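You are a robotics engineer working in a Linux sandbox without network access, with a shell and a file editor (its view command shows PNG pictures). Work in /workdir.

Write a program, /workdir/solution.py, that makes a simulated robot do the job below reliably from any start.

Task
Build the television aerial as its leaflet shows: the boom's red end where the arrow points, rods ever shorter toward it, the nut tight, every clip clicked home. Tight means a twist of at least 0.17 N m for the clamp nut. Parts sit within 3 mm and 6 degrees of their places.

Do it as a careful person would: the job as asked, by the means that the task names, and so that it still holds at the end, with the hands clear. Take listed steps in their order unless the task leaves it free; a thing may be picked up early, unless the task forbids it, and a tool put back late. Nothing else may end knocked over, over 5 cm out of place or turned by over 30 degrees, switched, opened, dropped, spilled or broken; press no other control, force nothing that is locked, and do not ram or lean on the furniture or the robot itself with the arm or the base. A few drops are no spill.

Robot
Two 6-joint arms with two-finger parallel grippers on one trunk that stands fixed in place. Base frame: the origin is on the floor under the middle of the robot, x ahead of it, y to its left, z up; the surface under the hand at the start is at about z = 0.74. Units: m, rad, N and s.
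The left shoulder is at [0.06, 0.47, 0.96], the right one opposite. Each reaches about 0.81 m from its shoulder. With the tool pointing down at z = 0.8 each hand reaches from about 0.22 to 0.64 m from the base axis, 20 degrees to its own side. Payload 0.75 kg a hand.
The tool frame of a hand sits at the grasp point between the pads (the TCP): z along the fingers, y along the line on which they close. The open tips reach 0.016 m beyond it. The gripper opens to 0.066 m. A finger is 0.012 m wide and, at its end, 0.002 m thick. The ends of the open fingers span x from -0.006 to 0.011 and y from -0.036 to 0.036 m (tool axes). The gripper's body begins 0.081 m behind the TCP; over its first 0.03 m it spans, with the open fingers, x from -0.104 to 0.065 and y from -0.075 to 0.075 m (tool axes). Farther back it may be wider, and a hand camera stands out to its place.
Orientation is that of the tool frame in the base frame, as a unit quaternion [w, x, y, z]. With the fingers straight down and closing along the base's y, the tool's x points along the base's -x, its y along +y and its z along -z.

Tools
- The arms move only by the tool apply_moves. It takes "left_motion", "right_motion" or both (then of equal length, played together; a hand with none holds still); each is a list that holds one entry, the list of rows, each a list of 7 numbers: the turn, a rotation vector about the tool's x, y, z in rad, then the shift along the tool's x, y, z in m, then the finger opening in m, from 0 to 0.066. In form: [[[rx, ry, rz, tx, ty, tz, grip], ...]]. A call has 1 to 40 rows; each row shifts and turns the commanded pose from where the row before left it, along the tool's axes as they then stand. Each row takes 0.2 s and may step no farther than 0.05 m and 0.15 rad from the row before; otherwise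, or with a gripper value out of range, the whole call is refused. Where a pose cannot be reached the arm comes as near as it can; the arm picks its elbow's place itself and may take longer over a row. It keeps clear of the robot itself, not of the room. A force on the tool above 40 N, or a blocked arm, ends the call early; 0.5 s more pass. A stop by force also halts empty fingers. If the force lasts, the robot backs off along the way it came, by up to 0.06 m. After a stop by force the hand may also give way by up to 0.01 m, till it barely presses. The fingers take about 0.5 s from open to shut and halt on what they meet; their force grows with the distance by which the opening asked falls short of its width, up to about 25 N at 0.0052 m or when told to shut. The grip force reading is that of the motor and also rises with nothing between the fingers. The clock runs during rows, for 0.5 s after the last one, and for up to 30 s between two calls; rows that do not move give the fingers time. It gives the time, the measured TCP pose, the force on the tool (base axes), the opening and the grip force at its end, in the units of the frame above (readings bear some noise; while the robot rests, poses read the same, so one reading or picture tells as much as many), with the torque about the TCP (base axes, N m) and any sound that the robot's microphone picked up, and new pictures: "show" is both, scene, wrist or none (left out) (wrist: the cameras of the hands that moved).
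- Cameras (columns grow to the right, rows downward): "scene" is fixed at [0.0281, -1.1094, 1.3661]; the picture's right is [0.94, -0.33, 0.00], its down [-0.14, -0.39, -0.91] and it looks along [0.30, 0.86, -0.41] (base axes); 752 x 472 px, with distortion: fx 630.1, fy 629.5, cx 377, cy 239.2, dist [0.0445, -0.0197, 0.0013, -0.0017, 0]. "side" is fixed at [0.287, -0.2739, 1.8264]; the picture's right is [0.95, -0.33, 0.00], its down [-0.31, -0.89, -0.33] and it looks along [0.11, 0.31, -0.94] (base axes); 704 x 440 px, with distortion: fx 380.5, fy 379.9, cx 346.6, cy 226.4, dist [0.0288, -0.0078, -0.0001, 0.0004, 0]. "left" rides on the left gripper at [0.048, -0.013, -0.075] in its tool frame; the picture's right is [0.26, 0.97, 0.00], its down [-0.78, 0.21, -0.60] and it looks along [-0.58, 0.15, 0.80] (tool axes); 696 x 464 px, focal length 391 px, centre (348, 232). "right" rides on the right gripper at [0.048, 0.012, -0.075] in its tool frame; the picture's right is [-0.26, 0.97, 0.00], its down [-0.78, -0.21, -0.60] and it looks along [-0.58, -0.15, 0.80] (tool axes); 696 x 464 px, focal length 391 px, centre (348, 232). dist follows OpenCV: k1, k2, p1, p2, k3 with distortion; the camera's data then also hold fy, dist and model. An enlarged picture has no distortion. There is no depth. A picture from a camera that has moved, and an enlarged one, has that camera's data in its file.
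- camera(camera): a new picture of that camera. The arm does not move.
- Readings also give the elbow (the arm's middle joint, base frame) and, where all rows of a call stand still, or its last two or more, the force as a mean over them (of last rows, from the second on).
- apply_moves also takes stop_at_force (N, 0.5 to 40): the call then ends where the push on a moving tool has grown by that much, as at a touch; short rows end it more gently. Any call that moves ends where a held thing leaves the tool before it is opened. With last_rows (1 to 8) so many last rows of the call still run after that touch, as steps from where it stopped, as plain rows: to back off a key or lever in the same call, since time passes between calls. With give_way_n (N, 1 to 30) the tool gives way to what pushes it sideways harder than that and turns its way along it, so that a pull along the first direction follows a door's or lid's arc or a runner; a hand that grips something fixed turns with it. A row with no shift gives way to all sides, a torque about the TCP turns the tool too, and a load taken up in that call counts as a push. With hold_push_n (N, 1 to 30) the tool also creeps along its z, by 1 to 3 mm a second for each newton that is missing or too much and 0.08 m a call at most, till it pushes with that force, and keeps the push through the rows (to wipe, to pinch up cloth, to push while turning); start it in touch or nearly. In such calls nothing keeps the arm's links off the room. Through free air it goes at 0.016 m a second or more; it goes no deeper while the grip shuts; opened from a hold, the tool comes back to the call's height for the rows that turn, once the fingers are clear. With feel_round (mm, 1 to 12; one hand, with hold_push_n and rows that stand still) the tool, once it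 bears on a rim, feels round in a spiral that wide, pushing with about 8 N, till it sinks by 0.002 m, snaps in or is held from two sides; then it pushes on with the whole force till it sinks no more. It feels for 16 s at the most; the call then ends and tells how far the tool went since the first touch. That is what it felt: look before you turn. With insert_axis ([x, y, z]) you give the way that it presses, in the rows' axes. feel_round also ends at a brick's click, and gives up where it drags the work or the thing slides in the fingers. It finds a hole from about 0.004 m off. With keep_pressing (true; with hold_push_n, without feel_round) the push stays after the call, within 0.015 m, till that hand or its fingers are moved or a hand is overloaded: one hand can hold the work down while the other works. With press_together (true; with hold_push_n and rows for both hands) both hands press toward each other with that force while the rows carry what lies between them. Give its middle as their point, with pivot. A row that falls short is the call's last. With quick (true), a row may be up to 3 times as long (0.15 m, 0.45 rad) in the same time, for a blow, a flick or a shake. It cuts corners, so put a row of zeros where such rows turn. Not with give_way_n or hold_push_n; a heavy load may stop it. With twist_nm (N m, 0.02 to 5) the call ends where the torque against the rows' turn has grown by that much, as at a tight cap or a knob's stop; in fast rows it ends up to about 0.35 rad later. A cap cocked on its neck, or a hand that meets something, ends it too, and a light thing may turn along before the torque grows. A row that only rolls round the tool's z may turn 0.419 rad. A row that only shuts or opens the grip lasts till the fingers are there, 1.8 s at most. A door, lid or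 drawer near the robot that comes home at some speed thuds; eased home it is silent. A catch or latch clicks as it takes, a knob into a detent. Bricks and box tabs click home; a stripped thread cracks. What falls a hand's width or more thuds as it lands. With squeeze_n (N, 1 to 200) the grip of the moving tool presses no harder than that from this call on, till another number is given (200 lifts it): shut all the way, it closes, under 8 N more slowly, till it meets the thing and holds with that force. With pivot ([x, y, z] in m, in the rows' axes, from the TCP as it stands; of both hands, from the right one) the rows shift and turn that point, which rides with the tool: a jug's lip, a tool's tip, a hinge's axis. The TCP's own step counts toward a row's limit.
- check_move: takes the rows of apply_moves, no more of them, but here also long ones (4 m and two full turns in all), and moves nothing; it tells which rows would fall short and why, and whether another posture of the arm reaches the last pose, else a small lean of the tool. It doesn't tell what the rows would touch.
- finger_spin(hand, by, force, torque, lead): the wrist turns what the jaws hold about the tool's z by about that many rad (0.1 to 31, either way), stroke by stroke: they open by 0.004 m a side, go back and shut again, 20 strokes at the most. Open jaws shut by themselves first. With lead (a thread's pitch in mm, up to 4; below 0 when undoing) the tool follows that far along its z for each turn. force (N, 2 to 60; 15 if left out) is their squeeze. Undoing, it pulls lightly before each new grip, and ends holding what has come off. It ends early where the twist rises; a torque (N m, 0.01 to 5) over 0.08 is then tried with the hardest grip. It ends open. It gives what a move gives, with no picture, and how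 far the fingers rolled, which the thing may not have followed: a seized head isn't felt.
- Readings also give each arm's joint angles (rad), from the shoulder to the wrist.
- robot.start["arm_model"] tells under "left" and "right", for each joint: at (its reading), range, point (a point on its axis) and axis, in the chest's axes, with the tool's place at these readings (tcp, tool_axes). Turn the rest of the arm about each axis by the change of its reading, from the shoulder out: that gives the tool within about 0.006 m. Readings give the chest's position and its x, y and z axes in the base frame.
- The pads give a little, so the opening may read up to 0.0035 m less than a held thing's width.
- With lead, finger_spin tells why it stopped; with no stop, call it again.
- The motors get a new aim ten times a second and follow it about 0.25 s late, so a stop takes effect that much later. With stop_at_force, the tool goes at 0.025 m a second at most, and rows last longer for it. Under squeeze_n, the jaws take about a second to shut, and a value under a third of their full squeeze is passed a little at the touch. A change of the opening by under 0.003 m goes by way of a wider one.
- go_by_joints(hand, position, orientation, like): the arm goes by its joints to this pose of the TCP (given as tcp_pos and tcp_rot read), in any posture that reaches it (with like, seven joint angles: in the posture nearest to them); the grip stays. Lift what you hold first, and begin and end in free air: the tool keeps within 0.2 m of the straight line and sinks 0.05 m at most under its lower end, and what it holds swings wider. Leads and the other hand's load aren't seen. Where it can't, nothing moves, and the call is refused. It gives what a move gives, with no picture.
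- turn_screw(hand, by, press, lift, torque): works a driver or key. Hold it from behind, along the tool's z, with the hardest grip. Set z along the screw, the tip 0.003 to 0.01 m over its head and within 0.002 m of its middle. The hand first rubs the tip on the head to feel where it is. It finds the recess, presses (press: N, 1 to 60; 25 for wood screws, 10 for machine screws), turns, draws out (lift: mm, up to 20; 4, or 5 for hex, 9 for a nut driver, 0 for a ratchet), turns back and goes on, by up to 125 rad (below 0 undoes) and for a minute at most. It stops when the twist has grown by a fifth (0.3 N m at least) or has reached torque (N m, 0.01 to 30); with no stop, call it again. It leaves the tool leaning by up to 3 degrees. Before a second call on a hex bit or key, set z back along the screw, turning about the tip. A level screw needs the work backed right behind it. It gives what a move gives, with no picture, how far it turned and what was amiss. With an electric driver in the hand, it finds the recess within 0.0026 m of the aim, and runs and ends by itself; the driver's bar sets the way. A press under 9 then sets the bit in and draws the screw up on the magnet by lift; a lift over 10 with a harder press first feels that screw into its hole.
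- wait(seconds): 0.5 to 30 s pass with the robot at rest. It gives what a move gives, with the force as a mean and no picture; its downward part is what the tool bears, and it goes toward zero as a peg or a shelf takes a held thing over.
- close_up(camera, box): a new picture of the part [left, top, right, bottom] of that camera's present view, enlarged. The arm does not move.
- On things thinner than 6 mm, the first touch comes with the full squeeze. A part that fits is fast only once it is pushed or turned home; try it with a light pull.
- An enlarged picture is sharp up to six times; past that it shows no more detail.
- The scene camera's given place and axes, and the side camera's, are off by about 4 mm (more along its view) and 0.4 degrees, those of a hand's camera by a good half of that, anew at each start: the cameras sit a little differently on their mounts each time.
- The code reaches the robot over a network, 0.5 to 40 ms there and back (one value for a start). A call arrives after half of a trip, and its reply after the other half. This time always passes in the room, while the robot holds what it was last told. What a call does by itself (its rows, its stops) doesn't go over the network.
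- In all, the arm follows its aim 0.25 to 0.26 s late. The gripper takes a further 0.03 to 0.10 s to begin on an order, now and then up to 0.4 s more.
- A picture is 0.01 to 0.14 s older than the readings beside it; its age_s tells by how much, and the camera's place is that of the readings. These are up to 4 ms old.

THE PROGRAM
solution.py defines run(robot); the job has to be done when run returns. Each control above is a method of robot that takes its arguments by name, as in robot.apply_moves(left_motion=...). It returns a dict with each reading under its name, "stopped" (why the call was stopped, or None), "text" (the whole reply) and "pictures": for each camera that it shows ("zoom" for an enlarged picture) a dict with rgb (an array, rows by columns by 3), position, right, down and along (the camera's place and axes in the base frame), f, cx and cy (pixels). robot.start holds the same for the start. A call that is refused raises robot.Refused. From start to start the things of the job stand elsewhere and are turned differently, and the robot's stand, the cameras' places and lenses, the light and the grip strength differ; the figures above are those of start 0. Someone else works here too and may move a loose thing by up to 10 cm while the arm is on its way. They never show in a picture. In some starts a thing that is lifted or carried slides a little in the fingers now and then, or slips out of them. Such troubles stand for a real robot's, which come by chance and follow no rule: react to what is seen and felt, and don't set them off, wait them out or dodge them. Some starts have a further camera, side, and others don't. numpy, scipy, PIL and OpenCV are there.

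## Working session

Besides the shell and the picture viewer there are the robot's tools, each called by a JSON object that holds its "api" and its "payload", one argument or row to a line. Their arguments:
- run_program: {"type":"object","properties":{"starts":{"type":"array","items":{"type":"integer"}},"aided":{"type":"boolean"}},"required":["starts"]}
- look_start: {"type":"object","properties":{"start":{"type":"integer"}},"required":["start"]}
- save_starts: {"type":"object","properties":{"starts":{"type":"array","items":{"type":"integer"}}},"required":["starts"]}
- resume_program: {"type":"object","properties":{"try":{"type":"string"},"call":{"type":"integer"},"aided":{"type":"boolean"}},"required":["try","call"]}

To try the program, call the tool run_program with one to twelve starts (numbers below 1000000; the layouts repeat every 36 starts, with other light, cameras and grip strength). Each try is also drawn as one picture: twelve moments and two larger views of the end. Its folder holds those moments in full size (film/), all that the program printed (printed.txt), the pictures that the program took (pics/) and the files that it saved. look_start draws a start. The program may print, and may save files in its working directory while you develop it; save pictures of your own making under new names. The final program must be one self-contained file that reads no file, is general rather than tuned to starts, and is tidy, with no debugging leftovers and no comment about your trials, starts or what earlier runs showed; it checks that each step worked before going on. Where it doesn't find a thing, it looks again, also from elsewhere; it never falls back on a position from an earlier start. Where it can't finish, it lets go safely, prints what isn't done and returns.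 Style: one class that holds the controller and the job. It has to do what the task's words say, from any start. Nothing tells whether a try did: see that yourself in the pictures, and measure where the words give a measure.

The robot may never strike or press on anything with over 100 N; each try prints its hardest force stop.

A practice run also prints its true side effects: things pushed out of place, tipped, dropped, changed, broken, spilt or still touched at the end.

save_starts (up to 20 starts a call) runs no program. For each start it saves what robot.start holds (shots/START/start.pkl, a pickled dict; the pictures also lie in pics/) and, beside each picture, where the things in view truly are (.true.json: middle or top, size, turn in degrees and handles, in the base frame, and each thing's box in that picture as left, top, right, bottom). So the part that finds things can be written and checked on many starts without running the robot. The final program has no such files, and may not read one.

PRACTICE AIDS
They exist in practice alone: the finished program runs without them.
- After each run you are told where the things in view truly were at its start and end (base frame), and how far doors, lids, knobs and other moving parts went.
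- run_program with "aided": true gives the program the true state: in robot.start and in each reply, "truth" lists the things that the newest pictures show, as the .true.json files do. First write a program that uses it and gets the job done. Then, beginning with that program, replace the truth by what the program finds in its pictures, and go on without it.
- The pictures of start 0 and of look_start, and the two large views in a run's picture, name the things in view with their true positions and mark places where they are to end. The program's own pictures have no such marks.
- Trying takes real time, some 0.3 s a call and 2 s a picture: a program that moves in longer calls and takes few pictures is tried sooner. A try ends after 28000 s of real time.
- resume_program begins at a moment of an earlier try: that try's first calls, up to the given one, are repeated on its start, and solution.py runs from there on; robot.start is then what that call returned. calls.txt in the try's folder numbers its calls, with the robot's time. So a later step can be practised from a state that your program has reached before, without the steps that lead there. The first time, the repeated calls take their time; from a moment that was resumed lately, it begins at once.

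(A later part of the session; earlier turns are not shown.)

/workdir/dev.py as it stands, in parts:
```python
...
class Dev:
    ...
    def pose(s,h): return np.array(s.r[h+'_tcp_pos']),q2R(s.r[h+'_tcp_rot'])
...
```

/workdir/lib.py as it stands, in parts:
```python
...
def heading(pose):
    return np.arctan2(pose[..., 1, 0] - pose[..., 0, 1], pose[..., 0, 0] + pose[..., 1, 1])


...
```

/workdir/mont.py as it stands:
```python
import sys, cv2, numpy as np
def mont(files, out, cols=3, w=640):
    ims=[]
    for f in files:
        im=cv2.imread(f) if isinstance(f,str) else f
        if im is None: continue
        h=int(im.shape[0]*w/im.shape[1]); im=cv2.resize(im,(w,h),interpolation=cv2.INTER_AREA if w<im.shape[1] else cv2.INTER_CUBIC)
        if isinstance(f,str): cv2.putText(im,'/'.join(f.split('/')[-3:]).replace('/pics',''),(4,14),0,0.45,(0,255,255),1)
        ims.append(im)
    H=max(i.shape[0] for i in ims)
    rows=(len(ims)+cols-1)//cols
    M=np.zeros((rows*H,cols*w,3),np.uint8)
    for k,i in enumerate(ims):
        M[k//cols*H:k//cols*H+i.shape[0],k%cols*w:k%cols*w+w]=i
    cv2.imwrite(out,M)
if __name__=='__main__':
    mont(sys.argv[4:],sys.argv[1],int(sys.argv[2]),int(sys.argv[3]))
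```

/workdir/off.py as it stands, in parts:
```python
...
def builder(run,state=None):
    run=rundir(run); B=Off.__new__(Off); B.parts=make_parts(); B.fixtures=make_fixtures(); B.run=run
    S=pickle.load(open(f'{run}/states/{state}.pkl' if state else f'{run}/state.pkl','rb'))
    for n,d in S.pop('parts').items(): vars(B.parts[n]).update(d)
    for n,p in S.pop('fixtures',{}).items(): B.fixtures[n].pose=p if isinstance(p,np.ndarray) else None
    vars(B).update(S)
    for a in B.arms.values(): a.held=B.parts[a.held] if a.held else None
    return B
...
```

{"api": "resume_program", "payload": {
  "try": "038_start17",
  "call": 14
}}

```text
start 17: the program ran to its end; ended at 64 s after 14 calls; force stops 0; side effects: none; picture: runs/042_start17/film.png
truly, at the start (base frame, m): aerial foot middle [0.546, 0.051, 0.784], turned 92.0 degrees; aerial boom middle [0.339, 0.001, 0.763], turned 95.0 degrees; washer middle [0.332, -0.334, 0.757], turned -94.0 degrees; balun board middle [0.323, -0.399, 0.756], turned 33.0 degrees; clamp nut middle [0.405, -0.142, 0.748], turned -45.0 degrees; gain knob middle [0.296, -0.339, 0.756], turned 80.0 degrees; brown director middle [0.598, 0.195, 0.75], turned -75.0 degrees; red director middle [0.413, 0.358, 0.758], turned 1.0 degrees; orange director middle [0.57, 0.375, 0.758], turned -179.0 degrees; yellow director middle [0.348, 0.416, 0.758], turned 12.0 degrees; green director middle [0.456, 0.41, 0.758], turned -174.0 degrees; blue director middle [0.697, 0.39, 0.75], turned -53.0 degrees; purple director middle [0.407, 0.185, 0.75], turned 9.0 degrees; grey director middle [0.33, 0.291, 0.758], turned 45.0 degrees; folded dipole middle [0.513, -0.272, 0.758], turned 178.0 degrees; dipole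 cover middle [0.592, -0.178, 0.75], turned 25.0 degrees
truly, at the end (base frame, m): aerial foot middle [0.546, 0.051, 0.784], turned 92.0 degrees; aerial boom middle [0.339, 0.001, 0.763], turned 95.0 degrees; washer middle [0.332, -0.334, 0.757], turned -94.0 degrees; balun board middle [0.323, -0.399, 0.756], turned 33.0 degrees; clamp nut middle [0.405, -0.142, 0.748], turned -45.0 degrees; gain knob middle [0.296, -0.339, 0.756], turned 80.0 degrees; brown director middle [0.598, 0.195, 0.75], turned -75.0 degrees; red director middle [0.413, 0.358, 0.758], turned 1.0 degrees; orange director middle [0.57, 0.375, 0.758], turned -179.0 degrees; yellow director middle [0.348, 0.416, 0.758], turned 12.0 degrees; green director middle [0.456, 0.41, 0.758], turned -174.0 degrees; blue director middle [0.697, 0.39, 0.75], turned -53.0 degrees; purple director middle [0.407, 0.185, 0.75], turned 9.0 degrees; grey director middle [0.33, 0.291, 0.758], turned 45.0 degrees; folded dipole middle [0.513, -0.272, 0.758], turned 178.0 degrees; dipole cover middle [0.592, -0.178, 0.75], turned 25.0 degrees
```

```bash
cd /workdir; python3 - <<'E'
from mont import mont
mont([f'runs/{r}/z{i}.png' for i in (0,1,2,3,4) for r in ('041_start14','042_start17')],'tmp/m.png',2,640)
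E
```

```text
(no output)
```

View /workdir/tmp/m.png

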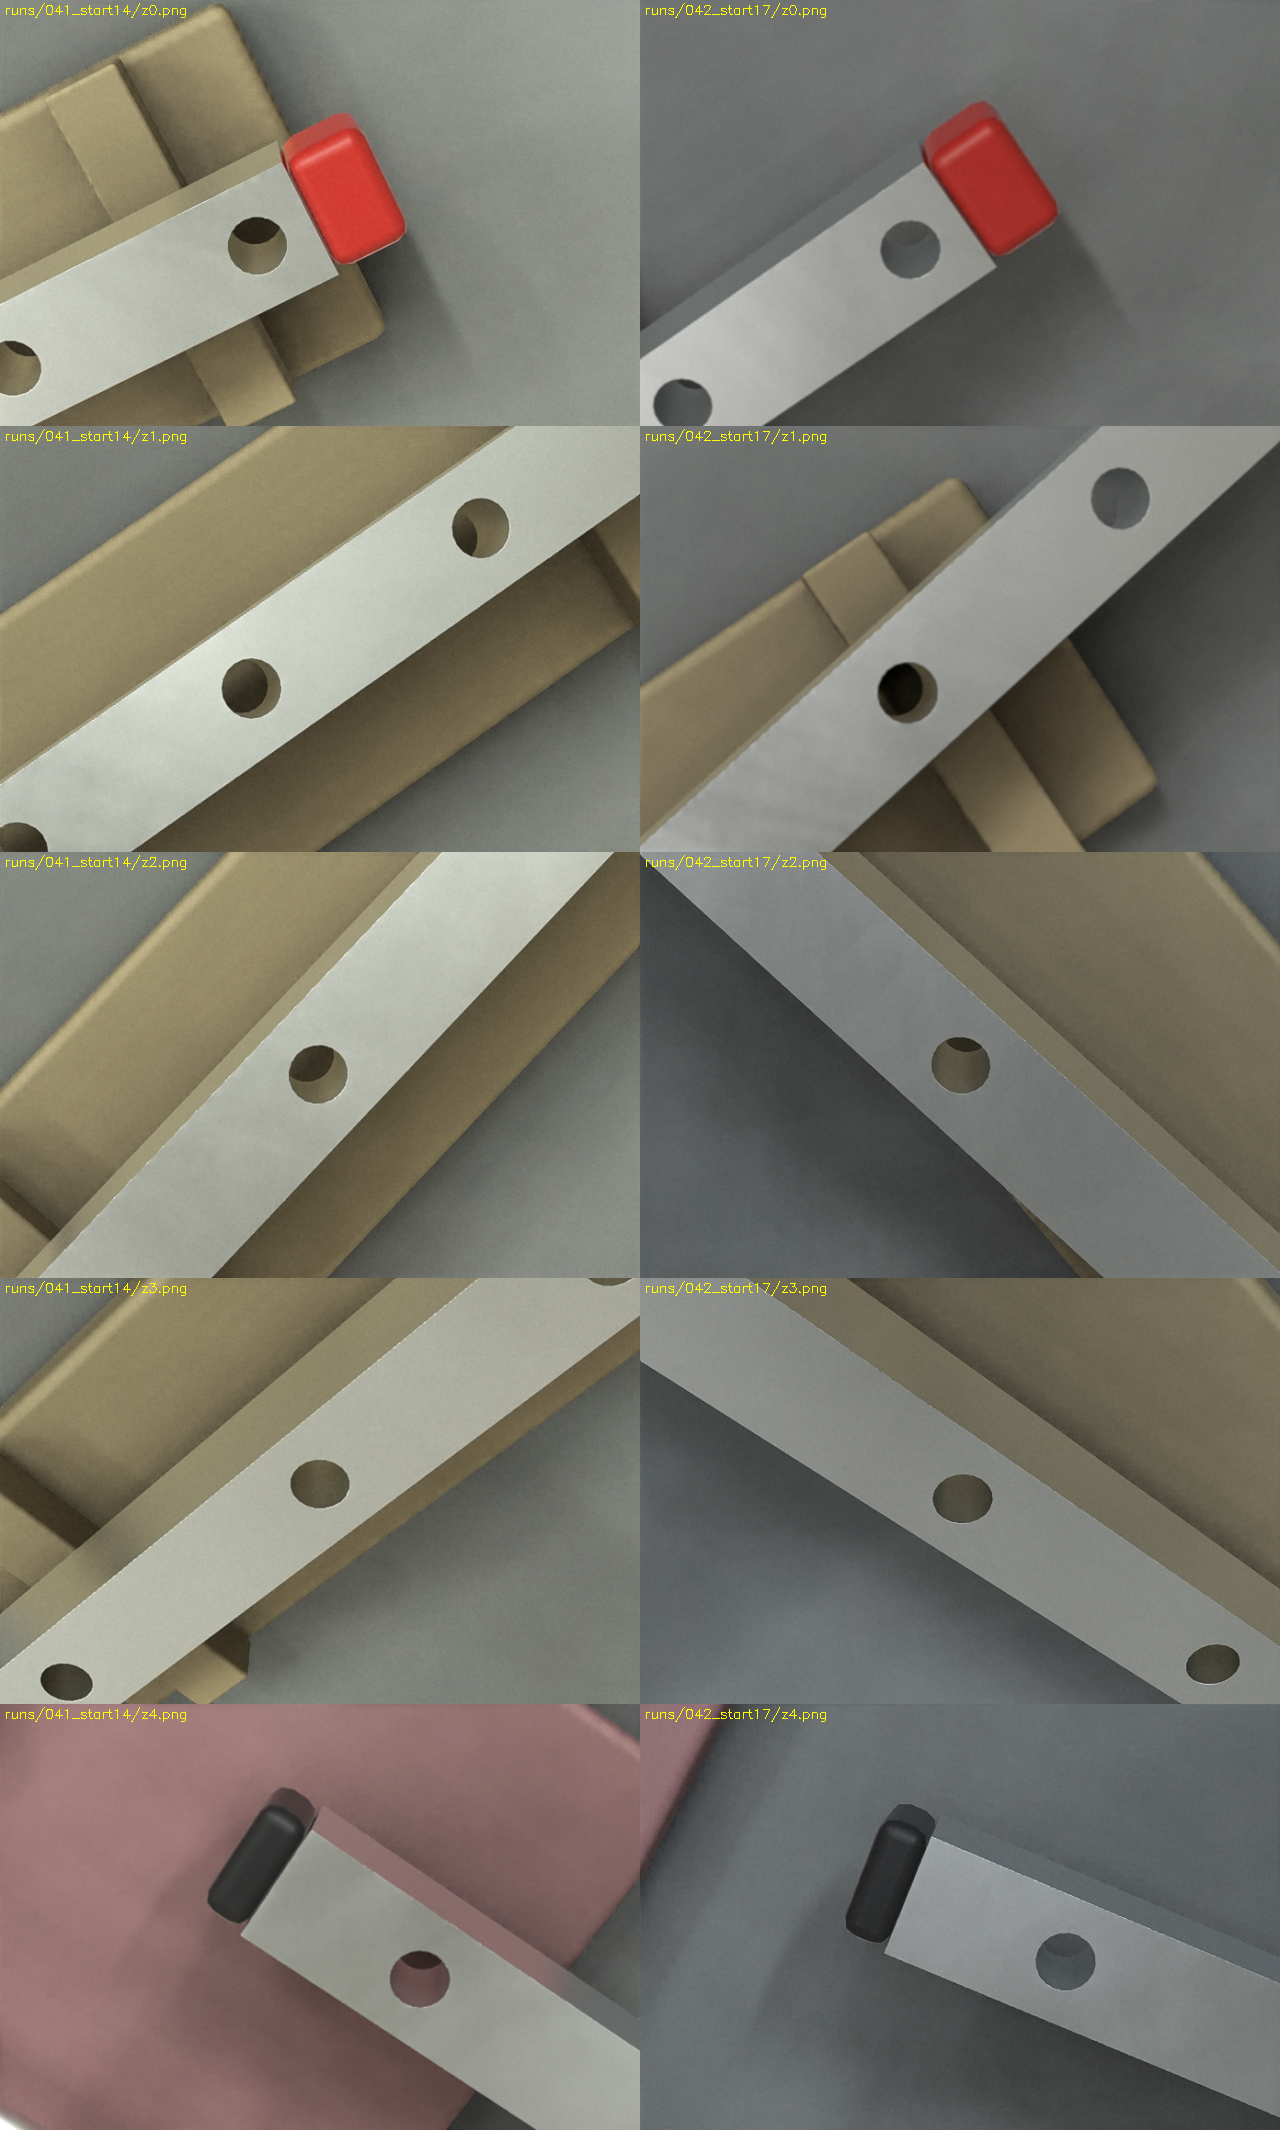

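```bash
cd /workdir; export OMP_NUM_THREADS=1; python3 - <<'E'
from off import *
for r,s in (('036_start14',15),('038_start14',15),('038_start11',15),('038_start11',30),('038_start3',15)):
    B=builder('runs/'+r,s); b=B.parts['boom'].pose; print(r,s,'boom',b[:3,3]*1e3,'z axis',b[:3,2],'cradle',B.fixtures['cradle'].pose[:3,3]*1e3,np.degrees(heading(B.fixtures['cradle'].pose)))
E
grep "shift\|seat \|TROUBLE" runs/038_start11/log.txt | head -12 | cut -c1-100; awk '{c=substr($1,2)+0} c>=19 && c<=23' runs/038_start14/readings.txt | cut -c1-170
cat > solution.py <<'E'
def run(robot):
    for t in robot.camera(camera="scene").get("truth", []):
        if "boom" in t["name"]: print(t)
E
```

```text
036_start14 15 boom [398.32  94.31 747.01] z axis [-0.99  0.15 -0.01] cradle [328.12 108.66 738.54] 0.200351266706089
038_start14 15 boom [397.41  94.11 747.87] z axis [-0.99  0.14 -0.01] cradle [327.6  108.65 739.58] 0.2225955648497688
038_start11 15 boom [273.12 -19.64 748.83] z axis [1.   0.04 0.  ] cradle [321.1    9.9  738.16] 3.2373879152061042
038_start11 30 boom [322.76 -10.11 756.33] z axis [ 0. -0.  1.] cradle [321.1    9.9  738.16] 3.2373879152061042
038_start3 15 boom [385.58 -42.34 745.07] z axis [-0.01 -0.01  1.  ] cradle [299.61 -94.53 741.95] -2.2430768766492797
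[40.5 c15] shift boom right 29.5 [324.1 -15.  758.8] 93.2
[95.0 c30] shift bracket right 0.723 [ 368.7 -388.   746.2] 3.24
[119.0 c43] shift cover right 1.27 [ 443.5 -383.8  746.2] 3.24
[145.4 c57] shift balun right 1.67 [ 283.9 -217.6  738.2] -86.8
[171.1 c69] shift nut right 0.646 [ 363.  -288.2  746.2] 123
[200.6 c83] shift foot right 5.44 [ 425.  -130.   738.2] 85
[236.6 c97] seat knob right 0.879 [  -0.5    0.2 -100. ]
[267.0 c116] seat boom right 0.742 [  -0.7    0.2 -100. ]
[299.0 c136] seat washer right 1.56 [  -0.6    0.  -100. ]
[318.3 c148] TROUBLE the washer has slipped out of the fingers
[433.8 c188] TROUBLE the washer is nowhere to be seen
[554.1 c226] shift red director left 3.3 [322.5 -15.1 746.2] -26.8
c19 79.3 l [390.5  97.4 763.7] F [-1.4  1.1 -2.6] T [-12.  -3.   2.] q [ -47.4   42.2   85.    -4.5   48.3 -123.6] w 32.9 0
c20 80.4 l [390.7  97.6 763.7] F [ 2.4 -0.7  0.7] T [ 6. 15.  2.] q [ -47.4   42.2   85.    -4.4   48.3 -123.6] w 14.6 29
c21 81.9 l [389.7  97.9 803. ] F [-1.   0.2 -6.7] T [-30. -18.  -1.] q [ -47.4   37.6   84.9   -4.1   52.8 -124.4] w 1.3 0
c22 83.0 l [390.   97.5 803.5] F [ 0.1 -1.  -0.4] T [10.  3. -4.] q [ -47.4   37.6   84.8   -4.1   52.9 -124.3] w 0.0 22
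c23 84.4 l [390.   97.6 803.5] F [ 0.6 -1.4 -0.2] T [12.  3. -4.] q [ -47.4   37.6   84.8   -4.1   52.9 -124.3] w 0.0 23
```

{"api": "resume_program", "payload": {
  "try": "038_start11",
  "call": 29,
  "aided": true
}}

```text
start 11: the program ran to its end; ended at 95 s after 1 calls; force stops 0; side effects: none; picture: runs/043_start11/film.png
truly, at the start (base frame, m): aerial foot middle [0.603, -0.095, 0.784], turned -86.0 degrees; aerial boom middle [0.279, -0.014, 0.747], turned 92.0 degrees; washer middle [0.335, -0.328, 0.757], turned -90.0 degrees; balun board middle [0.381, -0.319, 0.756], turned 75.0 degrees; clamp nut middle [0.415, -0.178, 0.748], turned -11.0 degrees; gain knob middle [0.296, -0.433, 0.748], turned 46.0 degrees; brown director middle [0.615, 0.378, 0.758], turned 95.0 degrees; red director middle [0.595, 0.176, 0.75], turned -178.0 degrees; orange director middle [0.711, 0.291, 0.75], turned -43.0 degrees; yellow director middle [0.32, 0.348, 0.758], turned 0.0 degrees; green director middle [0.448, 0.447, 0.756], turned -19.0 degrees; blue director middle [0.477, 0.292, 0.758], turned -2.0 degrees; purple director middle [0.36, 0.348, 0.758], turned 0.0 degrees; grey director middle [0.395, 0.144, 0.75], turned -12.0 degrees; folded dipole middle [0.5, -0.328, 0.758], turned 0.0 degrees; dipole cover middle [0.359, -0.26, 0.758], turned -70.0 degrees
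truly, at the end (base frame, m): aerial foot middle [0.603, -0.095, 0.784], turned -86.0 degrees; aerial boom middle [0.321, -0.006, 0.763], turned 93.0 degrees; washer middle [0.335, -0.328, 0.757], turned -90.0 degrees; balun board middle [0.381, -0.319, 0.756], turned 75.0 degrees; clamp nut middle [0.415, -0.178, 0.748], turned -11.0 degrees; gain knob middle [0.296, -0.433, 0.748], turned 46.0 degrees; brown director middle [0.615, 0.378, 0.758], turned 95.0 degrees; red director middle [0.595, 0.176, 0.75], turned -178.0 degrees; orange director middle [0.711, 0.291, 0.75], turned -43.0 degrees; yellow director middle [0.32, 0.348, 0.758], turned 0.0 degrees; green director middle [0.448, 0.447, 0.756], turned -19.0 degrees; blue director middle [0.477, 0.292, 0.758], turned -2.0 degrees; purple director middle [0.36, 0.348, 0.758], turned 0.0 degrees; grey director middle [0.395, 0.144, 0.75], turned -12.0 degrees; folded dipole middle [0.5, -0.328, 0.758], turned 0.0 degrees; dipole cover middle [0.359, -0.26, 0.758], turned -70.0 degrees
{'name': 'aerial boom', 'centre': [0.321, -0.006, 0.763], 'size': [0.442, 0.015, 0.015], 'yaw': 93.0, 'tilt': 180, 'foot_top_z': [0.756, 0.771]}
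```

```bash
cd /workdir; wc -l src/*; cat src/00_head.py src/10_parts.py
```

```text
   173 src/00_head.py
   156 src/05_shapes.py
    26 src/08_gripper.py
   223 src/10_parts.py
    26 src/30_class.py
   140 src/40_motion.py
   140 src/50_survey.py
   128 src/55_fit.py
   218 src/57_find.py
    82 src/58_search.py
   287 src/60_plan.py
    95 src/65_foot.py
   317 src/70_handle.py
    99 src/80_job.py
  2110 total
"""Builds the television aerial as its leaflet shows.

The arms calibrate themselves on a survey with the hand cameras. Each part is
then found by fitting a model of it to the pictures, gripped, measured again in
the fingers, steered to its seat by sight, pressed home and checked.
"""
import re
from functools import partial
from types import SimpleNamespace as Record

import cv2
import numpy as np
from scipy.sparse import csr_matrix
from scipy.spatial.transform import Rotation

MM = 0.001
X, Y, Z = np.eye(3)


# ---------------------------------------------------------------- geometry

def turn(vector):
    """Rotation matrix of a rotation vector."""
    return cv2.Rodrigues(np.asarray(vector, float))[0]


def turn_vector(matrix):
    return Rotation.from_matrix(matrix[:3, :3]).as_rotvec()


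def frame(position=(0, 0, 0), axes=np.eye(3)):
    pose = np.eye(4)
    pose[:3, :3], pose[:3, 3] = axes, position
    return pose


def inverse(pose):
    return frame(-pose[:3, :3].T @ pose[:3, 3], pose[:3, :3].T)


def apply(pose, points):
    return np.asarray(points) @ pose[:3, :3].T + pose[:3, 3]


def apply_each(poses, points):
    return points @ np.swapaxes(poses[..., :3, :3], -1, -2) + poses[..., None, :3, 3]


def shifted(pose, shift):
    return frame(pose[:3, 3] + shift, pose[:3, :3])


def nudged(pose, step):
    """The pose shifted by step[:3] and turned about its origin by step[3:]."""
    return frame(pose[:3, 3] + step[:3], turn(step[3:]) @ pose[:3, :3])


def difference(goal, pose):
    """The step that nudges the pose to the goal."""
    return np.r_[goal[:3, 3] - pose[:3, 3], turn_vector(goal[:3, :3] @ pose[:3, :3].T)]


def unit(vectors):
    return vectors / np.maximum(np.linalg.norm(vectors, axis=-1, keepdims=True), 1e-12)


def weight_of(shift, angle):
    """The weight of a pose that is known to within these spreads, each one number or three."""
    return np.diag(np.r_[np.broadcast_to(shift, 3), np.broadcast_to(angle, 3)] ** -2.0)


def weight_at(weight, pivot, pose):
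    """A weight that is given in the pivot's frame, restated for steps that nudge the pose."""
    back = pivot[:3, :3].T
    lever = np.cross(np.eye(3), pivot[:3, 3] - pose[:3, 3]).T
    change = np.block([[back, back @ lever], [np.zeros((3, 3)), back]])
    return change.T @ weight @ change


def heading(pose):
    return np.arctan2(pose[..., 1, 0] - pose[..., 0, 1], pose[..., 0, 0] + pose[..., 1, 1])


def tilt(pose):
    return np.arccos(np.clip(pose[..., 2, 2], -1, 1))


def upright(axis):
    """The turn that brings an axis upright."""
    across = np.cross(axis, Z) if axis[2] > -0.999 else Y
    return unit(across) * np.arccos(np.clip(axis[2], -1, 1))


def lean_of(pose):
    """The turn that would bring the pose's steepest axis upright."""
    steepest = np.argmax(np.abs(pose[2, :3]))
    return upright(pose[:3, steepest] * np.sign(pose[2, steepest]))


def wrap(angle):
    return (angle + np.pi) % (2 * np.pi) - np.pi


# --------------------------------------------------------------- the robot

HANDS = ("left", "right")
OPEN = 0.066
DOWN = np.diag([-1.0, 1.0, -1.0])
UPPER_ARM = np.array([0.05955, 0.0, 0.3])
FOREARM, WRIST = 0.3, 0.19974
# Near full stretch the friction of the joints reads as a great force, so the arm is kept short of it.
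REACH = np.linalg.norm(UPPER_ARM) + FOREARM - 0.007
JOINT_SIGNS = {"left": np.array([-1, 1, 1, -1, 1, -1]), "right": np.ones(6)}
JOINT_LOW = np.array([-3.0, -1.75, 0.3, -1.5, 0.2, -2.98])
JOINT_HIGH = np.array([3.0, 1.21, 3.0, 1.5, 2.15, 2.98])
STIFFNESS = np.array([160.0, 265.0, 227.0, 55.0, 70.0, 10.4])
# Spread of the calibration: joint zeros, camera shift, camera turn, joint flex.
CALIBRATION_SPREAD = np.array([0.016, 0.012, 0.012, 0.05, 0.03, 0.05]
                              + [0.0002] * 3 + [0.003] * 3 + [0.001, 0.002, 0.015, 0.015])
# How far a thing may seem shifted and turned in one view, as the arm is never quite where it reads.
VIEW_SLACK = np.array([0.0006] * 3 + [0.003] * 3)


def chain(joints):
    """The tool's pose from the shoulder, and a point and axis of every joint."""
    waist = turn(Z * joints[0])
    upper = waist @ turn(Y * joints[1])
    fore = upper @ turn(Y * joints[2])
    rolled = fore @ turn(Z * joints[3])
    tool = rolled @ turn(Y * joints[4]) @ turn(Z * joints[5])
    elbow = upper @ UPPER_ARM
    wrist = elbow + fore[:, 2] * FOREARM
    points = np.array([np.zeros(3), np.zeros(3), elbow, wrist, wrist, wrist])
    axes = np.array([Z, waist[:, 1], waist[:, 1], fore[:, 2], rolled[:, 1], tool[:, 2]])
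    return frame(wrist + tool[:, 2] * WRIST, tool), points, axes


def jacobian(joints):
    tool, points, axes = chain(joints)
    return np.vstack([np.cross(axes, tool[:3, 3] - points).T, axes.T])


def gravity_load(joints):
    """Rough torque of the arm's own weight on each joint."""
    tool, points, axes = chain(joints)
    masses = ((0.65 * points[2], 0.8, 2), ((points[2] + points[3]) / 2, 0.75, 3),
              (points[3] + 0.09 * tool[:3, 2], 0.85, 6))
    load = np.zeros(6)
    for centre, mass, count in masses:
        lever = centre - points[:count]
        load[:count] += 9.81 * mass * (lever[:, 0] * axes[:count, 1] - lever[:, 1] * axes[:count, 0])
    return load


def solve_joints(position, axes):
    """Elbow-up joint angles for tool poses from the shoulder, or as near as the arm gets."""
    wrist = position - axes[..., 2] * WRIST
    upper, offset = np.linalg.norm(UPPER_ARM), np.arctan2(UPPER_ARM[0], UPPER_ARM[2])
    distance = np.clip(np.linalg.norm(wrist, axis=-1), 0.05, REACH + 0.002)
    bend = np.arccos((distance ** 2 - upper ** 2 - FOREARM ** 2) / (2 * upper * FOREARM))
    waist = np.arctan2(wrist[..., 1], wrist[..., 0])
    shoulder = (np.arctan2(np.hypot(wrist[..., 0], wrist[..., 1]), wrist[..., 2]) - offset
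                - np.arctan2(FOREARM * np.sin(bend), upper + FOREARM * np.cos(bend)))
    fore = Rotation.from_euler("ZY", np.stack([waist, shoulder + bend + offset], -1)).as_matrix()
    rest = np.swapaxes(fore, -1, -2) @ axes
    return np.stack([waist, shoulder, bend + offset, np.arctan2(rest[..., 1, 2], rest[..., 0, 2]),
                     tilt(rest), np.arctan2(rest[..., 2, 1], -rest[..., 2, 0])], -1)


def dead_band(joints):
    """How far each motor's aim is from its joint while that turns backward, and forward."""
    load = abs(gravity_load(joints)[1])
    return np.array([[-2, -12 - 4.2 * load, -11, -2, -4, -2.5], [2, -0.8 * load, 0, 2, 2, 2]]) * 0.001


# --------------------------------------------------------------- the parts
# Each part is drawn upright, with its origin at the middle of its underside and x along the boom.

BOOM_HOLES = {"bracket": -191, "dipole": -137, "brown": -91.3, "red": -46.3, "nut": 0, "orange": 42,
              "yellow": 75, "green": 108, "blue": 141, "purple": 174, "grey": 207}
DIRECTOR_LENGTHS = {"red": 149, "brown": 156, "orange": 142, "yellow": 135, "green": 128, "blue": 121,
                    "purple": 114, "grey": 107}
HALF_TURNS = (0, np.pi)
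ANY_TURN = np.radians(np.arange(0, 360, 20))
TIPS = [axis * angle for axis in (X, -X, Y, -Y) for angle in (0.11, 0.22)]
# The nut slides down its stud until it is this far over the washer; from there on it is screwed.
THREAD, PITCH, STROKE = 0.0065, 0.001, 5.4
# The reading of torque at which the nut is tight, with the wrist's friction in it and some to spare.
TIGHT = 0.25


def clip_pieces(length, paint):
    """The two legs and the peg with which a part clips onto the boom."""
    legs = [prism(np.multiply([(9.4, 0), (11.55, 0), (11.55, 9.1), (7.8, 9.1), (7.8, 1.5)], (side, 1)),
                  0, both(length), paint, 0.15) for side in (-1, 1)]
    return [*legs, prism(circle(6, count=12), 2, (3, 9.1), paint)]


def rod_pieces(length, paint):
    end = length / 2
    return [block(12.05, 23.1, (9.1, 20.9), paint, 0.7), *clip_pieces(12.1, paint),
            tube((0, 5.7 - end, 15), (0, end - 5.7, 15), 5.9, "rod"),
            *[tube((0, side * (end - 5.7), 15), (0, side * end, 15), 6.4, paint) for side in (-1, 1)]]


def foot_pieces():
    wall = [(8, 59), (12, 59), (12, 66), (9.6, 66), (8, 64.4)]
    arrow = [(44.7, -4.8), (58.3, -4.8), (58.3, -12.5), (73.2, 0), (58.3, 12.5), (58.3, 4.8), (44.7, 4.8)]
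    tip = [np.c_[circle(diameter, count=12), [height] * 12] for diameter, height in ((6, 87), (4.6, 88))]
    return [block(179.4, 113.2, (3, 20.9), "black", 6), block(32, 23.7, (20.9, 59), "black", 0.5),
            *[prism(np.multiply(wall, (side, 1)), 0, both(32), "black") for side in (-1, 1)],
            prism(circle(6, count=12), 2, (59, 87), "metal"), solid(*tip, "metal"),
            prism(circle(11.2, (0, -40.1), 6), 2, (20.9, 23.4), "metal"),
            prism(circle(5.1, (0, -40.1), 12), 2, (23.4, 35.3), "metal"),
            mark(np.add(arrow, (0, -32.3)), 21.1, "red")]


def boom_pieces():
    return [block((-211, 214), 15.1, (0, 15.1), "metal", 0.1), block((214, 224), 14.6, (0.2, 14.8), "red", 0.7),
            block((-217, -211), 14.6, (0.2, 14.8), "black", 0.7),
            *[mark(circle(6.6, (x, 0), 12), height, "metal", facing)
              for x in BOOM_HOLES.values() for height, facing in ((15.1, 1), (0, -1))]]


def dipole_pieces():
    bend = [(12 * np.cos(angle), 68 + 12 * np.sin(angle), 11) for angle in np.linspace(0, np.pi, 6)]
    loop = [(12, -21, 11), (12, -80, 11), (-2, -80, 11), (-12, -71, 11), (-12, -21, 11)]
    wires = ([(12, 21, 11), *bend, (-12, 21, 11)], loop)
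    return [block(39, 42.9, (9.1, 13), "black", 0.6), *clip_pieces(27, "black"),
            *[block((side * 12.9, side * 16), 35.9, (13, 19.9), "black", 0.6) for side in (-1, 1)],
            *[block(25.8, (side * 14.9, side * 18), (13, 19.9), "black", 0.6) for side in (-1, 1)],
            *[tube(start, end, 3.9, "rod") for wire in wires for start, end in zip(wire, wire[1:])]]


def bracket_pieces():
    posts = ((14, 71), (-20, 35))
    return [block(43.8, 22.9, (9.1, 15), "black", 0.6), *clip_pieces(43.8, "black"),
            *[block((x - 7.85, x + 7.85), 14.9, (15, top), "black", 0.4) for x, top in posts],
            *[mark(circle(7.2, (x, 0), 12), top, "black") for x, top in posts]]


def balun_pieces():
    return [block(24.2, 28.2, (0, 1.5), "board", 0.1), block(12, 14, (1.5, 15.6), "black", 2),
            *[block(13, (y - 0.45, y + 0.45), (1.5, 16.1), "copper") for y in (-3, -1, 1, 3)]]


def nut_pieces():
    return [prism(circle(19.4), 2, (0, 6.3), "black"), prism(circle(21.9), 2, (6.3, 16), "black"),
            mark(circle(6.6), 16, "black"), mark(circle(6.6), 0, "black", -1)]


def grips_at(point, closing, width, around=None, depth=4.5, cost=0.0, seats=True, across_pad=PAD_MIDDLE):
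    """The ways to hold a part at a point (mm): between two faces, or anywhere around an axis.

    The fingertips reach beyond the point by the depth. Some grips serve only to move a part about."""
    grips = []
    for spin in np.radians((0, 180) if around is None else np.arange(0, 360, 10 + 10 * around[2])):
        across = turn((Z if closing[2] == 0 else X) * spin if around is None else around * spin) @ closing
        first = unit(np.cross(across, Z if abs(across[2]) < 0.99 else X))
        for lean in np.radians(np.arange(0, 360, 7.5)):
            forward = turn(across * lean) @ first
            if around is None or around[2] or abs(forward @ around) < 0.6:
                axes = np.array([np.cross(across, forward), across, forward]).T
                pad = np.array([across_pad, 0, FINGER_END - depth * MM])
                grips += [Record(hand=hand, tool=frame(np.multiply(point, MM) - axes @ pad, axes), pad=pad,
                                 width=width * MM, cost=cost, seats=seats) for hand in range(len(HANDS))]
    return grips


def landmark(paint, point, size, reach=5, tries=8, on_rod=False, score=0.33):
    """The patch of paint by which a part is spotted, how far off that may be, and how many spots to try."""
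    return Record(paint=list(PAINTS).index(paint), point=np.multiply(point, MM), size=size * MM, reach=reach * MM,
                  tries=tries, on_rod=on_rod, score=score)


def part_of(name, pieces, spotted_by, grips, base=None, seat=(0, 0, 0), entry=6.5, turns=(0,), sides=(),
            slants=(), clicks=True, push=12, tips=TIPS):
    """A part: how it looks and is held, where it sits on its base, and how far it slides in to get there.

    The turns about z are those that leave it the same. The sides and slants are other ways in which it can lie,
    and the tips are tilts from which it falls upright. It is pressed home with no more than the push."""
    grips = Record(**{field: np.array([vars(grip)[field] for grip in grips]) for field in vars(grips[0])})
    return Record(name=name, pieces=pieces, shape=shape_of(*pieces), landmark=spotted_by, grips=grips, base=base,
                  seat=frame(np.multiply(seat, MM)), entry=entry * MM, turns=turns, sides=sides,
                  slants=[unit(Z + 0.55 * way) for way in slants], clicks=clicks, push=push, tips=tips,
                  pose=None, fitting=None, source=None, lost=False, shifts=0, spoiled=[], mirages=[])


def make_fixtures():
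    """The things that the parts are laid out on."""
    ribs = [block(50, (y - 5, y + 5), (8, 16), "wood") for y in (-120, 120)]
    shapes = {"pink mat": shape_of(block(327, 177, (0, 8), "pink", 1), block((-144, -104), 7, (8, 16), "pink")),
              "cream mat": shape_of(block(327, 175, (0, 8), "cream", 1)),
              "cradle": shape_of(block(50, 279.5, (0, 8), "wood", 0.5), *ribs)}
    return {name: Record(name=name, shape=shape, pose=None) for name, shape in shapes.items()}


def make_parts():
    """The parts, in the order of the leaflet."""
    def rod(name, length, paint, base, seat):
        grips = grips_at((0, 0, 17), X, 12)
        for y in (-26, 26):
            grips += grips_at((0, y, 15), X, 6, around=Y, depth=2.5, cost=1.5, seats=False)
        spotted_by = landmark(paint, (0, 0, 14), 16, 7.5, 10, True, 0.36 if paint in ("grey", "white") else 0.25)
        return part_of(name, rod_pieces(length, paint), spotted_by, grips, base, seat, turns=HALF_TURNS, sides=(X,))

    parts = [
        part_of("foot", foot_pieces(), landmark("red", (59, -32, 21), 16, tries=12, score=0.42),
                grips_at((0, 0, 50), Y, 24, depth=7) + grips_at((0, 0, 50), X, 32, depth=7)),
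        part_of("knob", [prism(circle(22.1), 2, (0, 16.1), "white", 0.8)],
                landmark("white", (0, 0, 10), 22, tries=16, score=0.5), grips_at((0, 0, 7), Y, 22, around=Z, depth=4),
                "foot", (0, -40.1, 24.3), 11.5, ANY_TURN, (X,), (X,), push=14),
        part_of("boom", boom_pieces(), landmark("red", (219, 0, 8), 12, tries=12, score=0.5),
                grips_at((0, 0, 13.5), Y, 15, depth=3.5) + grips_at((0, 0, 7.5), Z, 15, depth=1, seats=False),
                "foot", (0, 0, 59.2), 29, sides=(Y,), clicks=False, push=8, tips=(0.66 * X, -0.66 * X)),
        part_of("washer", [prism(circle(12), 2, (0, 1.6), "metal"), mark(circle(6.6), 1.6, "metal")],
                landmark("metal", (0, 0, 1), 11, tries=40), grips_at((0, 0, 0.8), Y, 12, around=Z, depth=2.5),
                "foot", (0, 0, 74.3), 14, ANY_TURN, clicks=False, push=0),
        part_of("nut", nut_pieces(), landmark("black", (0, 0, 10), 22, score=0.45),
                grips_at((0, 0, 12), Y, 22, around=Z, depth=4),
                "foot", (0, 0, 75.9 + THREAD / MM), 5.5, ANY_TURN, (X,), (X,), clicks=False, push=6),
        *[rod(paint + " director", length, paint, "boom", (BOOM_HOLES[paint], 0, 6))
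          for paint, length in DIRECTOR_LENGTHS.items()],
        part_of("dipole", dipole_pieces(), landmark("black", (0, 0, 14), 40, score=0.4),
                grips_at((0, 0, 11), Y, 43, depth=4) + grips_at((0, 0, 11.5), X, 39, depth=2.5, cost=1, seats=False),
                "boom", (BOOM_HOLES["dipole"], 0, 6)),
        part_of("balun", balun_pieces(), landmark("board", (0, 0, 2), 26, reach=7.5, score=0.2),
                grips_at((0, 0, 12.5), Y, 14, depth=4) + grips_at((0, 0, 12.5), X, 13, depth=4, cost=0.5),
                "dipole", (0, 0, 13), 7, HALF_TURNS, slants=(X, Y), clicks=False, push=4),
        part_of("cover", [block(39, 42.9, (0, 20.8), "white", 0.7)],
                landmark("white", (0, 0, 14), 40, reach=7.5, score=0.5),
                grips_at((0, 0, 14), X, 39) + grips_at((0, 0, 14), Y, 43), "dipole", (0, 0, 13), 7, HALF_TURNS, (X, Y)),
        part_of("bracket", bracket_pieces(), landmark("black", (3, 0, 20), 28, reach=12.5, score=0.4),
                grips_at((0, 0, 12), Y, 23) + grips_at((14, 0, 45), X, 15.7, depth=3, cost=1, seats=False),
                "boom", (BOOM_HOLES["bracket"], 0, 6), sides=(Y, -Y, X)),
        rod("low reflector", 175, "white", "bracket", (-20, 0, 25.9)),
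        rod("high reflector", 175, "white", "bracket", (14, 0, 61.9)),
    ]
    return {part.name: part for part in parts}


# ---------------------------------------------------------------- the bench

TABLE = 0.74
HOVER = 0.07
# How long the job may take, and how many tries in a row may fail.
TIME_ALLOWED, TRIES = 4000, 10
# The moment about its post that the foot bears before it tips.
TIPPING = 1.6
# How far the fingertips may be planned to reach below the bench, which they then graze.
GRAZE = 0.002
CELL = 0.002
BENCH = np.dstack(np.meshgrid(np.arange(0.2, 0.82, CELL), np.arange(-0.72, 0.72, CELL), 0, indexing="ij"))
FLOORS = (0, 0.008, 0.016)
# The value of an edge map where nothing can be seen: as good as a poor edge.
BLANK = 60
# Survey stations: x and sideways distance of the spot looked at, range, yaw and lean of the tool.
SURVEY = ((0.36, 0.20, 0.33, 0.3, -0.35), (0.30, 0.16, 0.28, -0.1, -0.1), (0.34, 0.02, 0.33, 0.9, -0.3),
          (0.41, 0.08, 0.28, 0.2, 0.0), (0.54, 0.02, 0.36, 0.6, -0.05), (0.60, 0.16, 0.33, -0.3, 0.05),
          (0.66, 0.30, 0.29, 0.3, 0.1), (0.62, 0.34, 0.32, 0.9, 0.0), (0.56, 0.44, 0.28, 1.5, 0.1),
          (0.56, 0.48, 0.32, -0.2, -0.15), (0.36, 0.50, 0.32, -1.2, -0.3), (0.30, 0.50, 0.28, 0.1, -0.1),
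          (0.30, 0.38, 0.28, 1.0, -0.1), (0.40, 0.34, 0.30, -0.7, -0.25))

# Looks around a spot: how far beyond and beside it, and the yaw and lean of the tool.
CLOSE_LOOKS = ((0, 0, 0, -0.3), (0, 0.06, 0.8, -0.2), (0.05, 0, 0, 0.1), (0, -0.06, -0.8, -0.2), (-0.06, 0, 0.3, -0.5))
# Where the leaflet and the neighbour's instruments may stand, with y from the middle of this job's place.
SURROUNDINGS = shape_of(prism([(665, 0), (900, 0), (900, 260), (770, 260)], 1, (-250, 250), "white"),
                        block((550, 800), (510, 800), (0, 120), "white"))


def cells_of(points):
    """The index of the bench's cells that these points lie over."""
    cells = np.round((points[..., :2] - BENCH[0, 0, :2]) / CELL).astype(int)
    return tuple(np.moveaxis(np.clip(cells, 0, np.subtract(BENCH.shape[:2], 1)), -1, 0))


def spread_over(xs, ys, yaws):
    """Level poses at all these places and headings."""
    turned = [turn(Z * yaw) for yaw in yaws]
    return np.array([frame((x, y, 0), axes) for x in xs for y in ys for axes in turned])


def glide(start, goals, count=9):
    """For each goal, level poses along the straight way to it."""
    shares = np.linspace(0, 1, count)[:, None]
    turns = wrap(heading(goals) - heading(start))[:, None, None] * shares * Z
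    poses = np.tile(start, (len(goals), count, 1, 1))
    poses[..., :3, :3] = Rotation.from_rotvec(turns.reshape(-1, 3)).as_matrix().reshape(-1, count, 3, 3) @ start[:3, :3]
    poses[..., :2, 3] += shares * (goals[:, None, :2, 3] - start[:2, 3])
    return poses


def widened(cells, margin):
    """A map of the bench in which each cell has the greatest value within a margin."""
    size = 2 * round(margin / CELL) + 1
    return cv2.dilate(np.float32(cells), cv2.getStructuringElement(cv2.MORPH_ELLIPSE, (size, size)))
```

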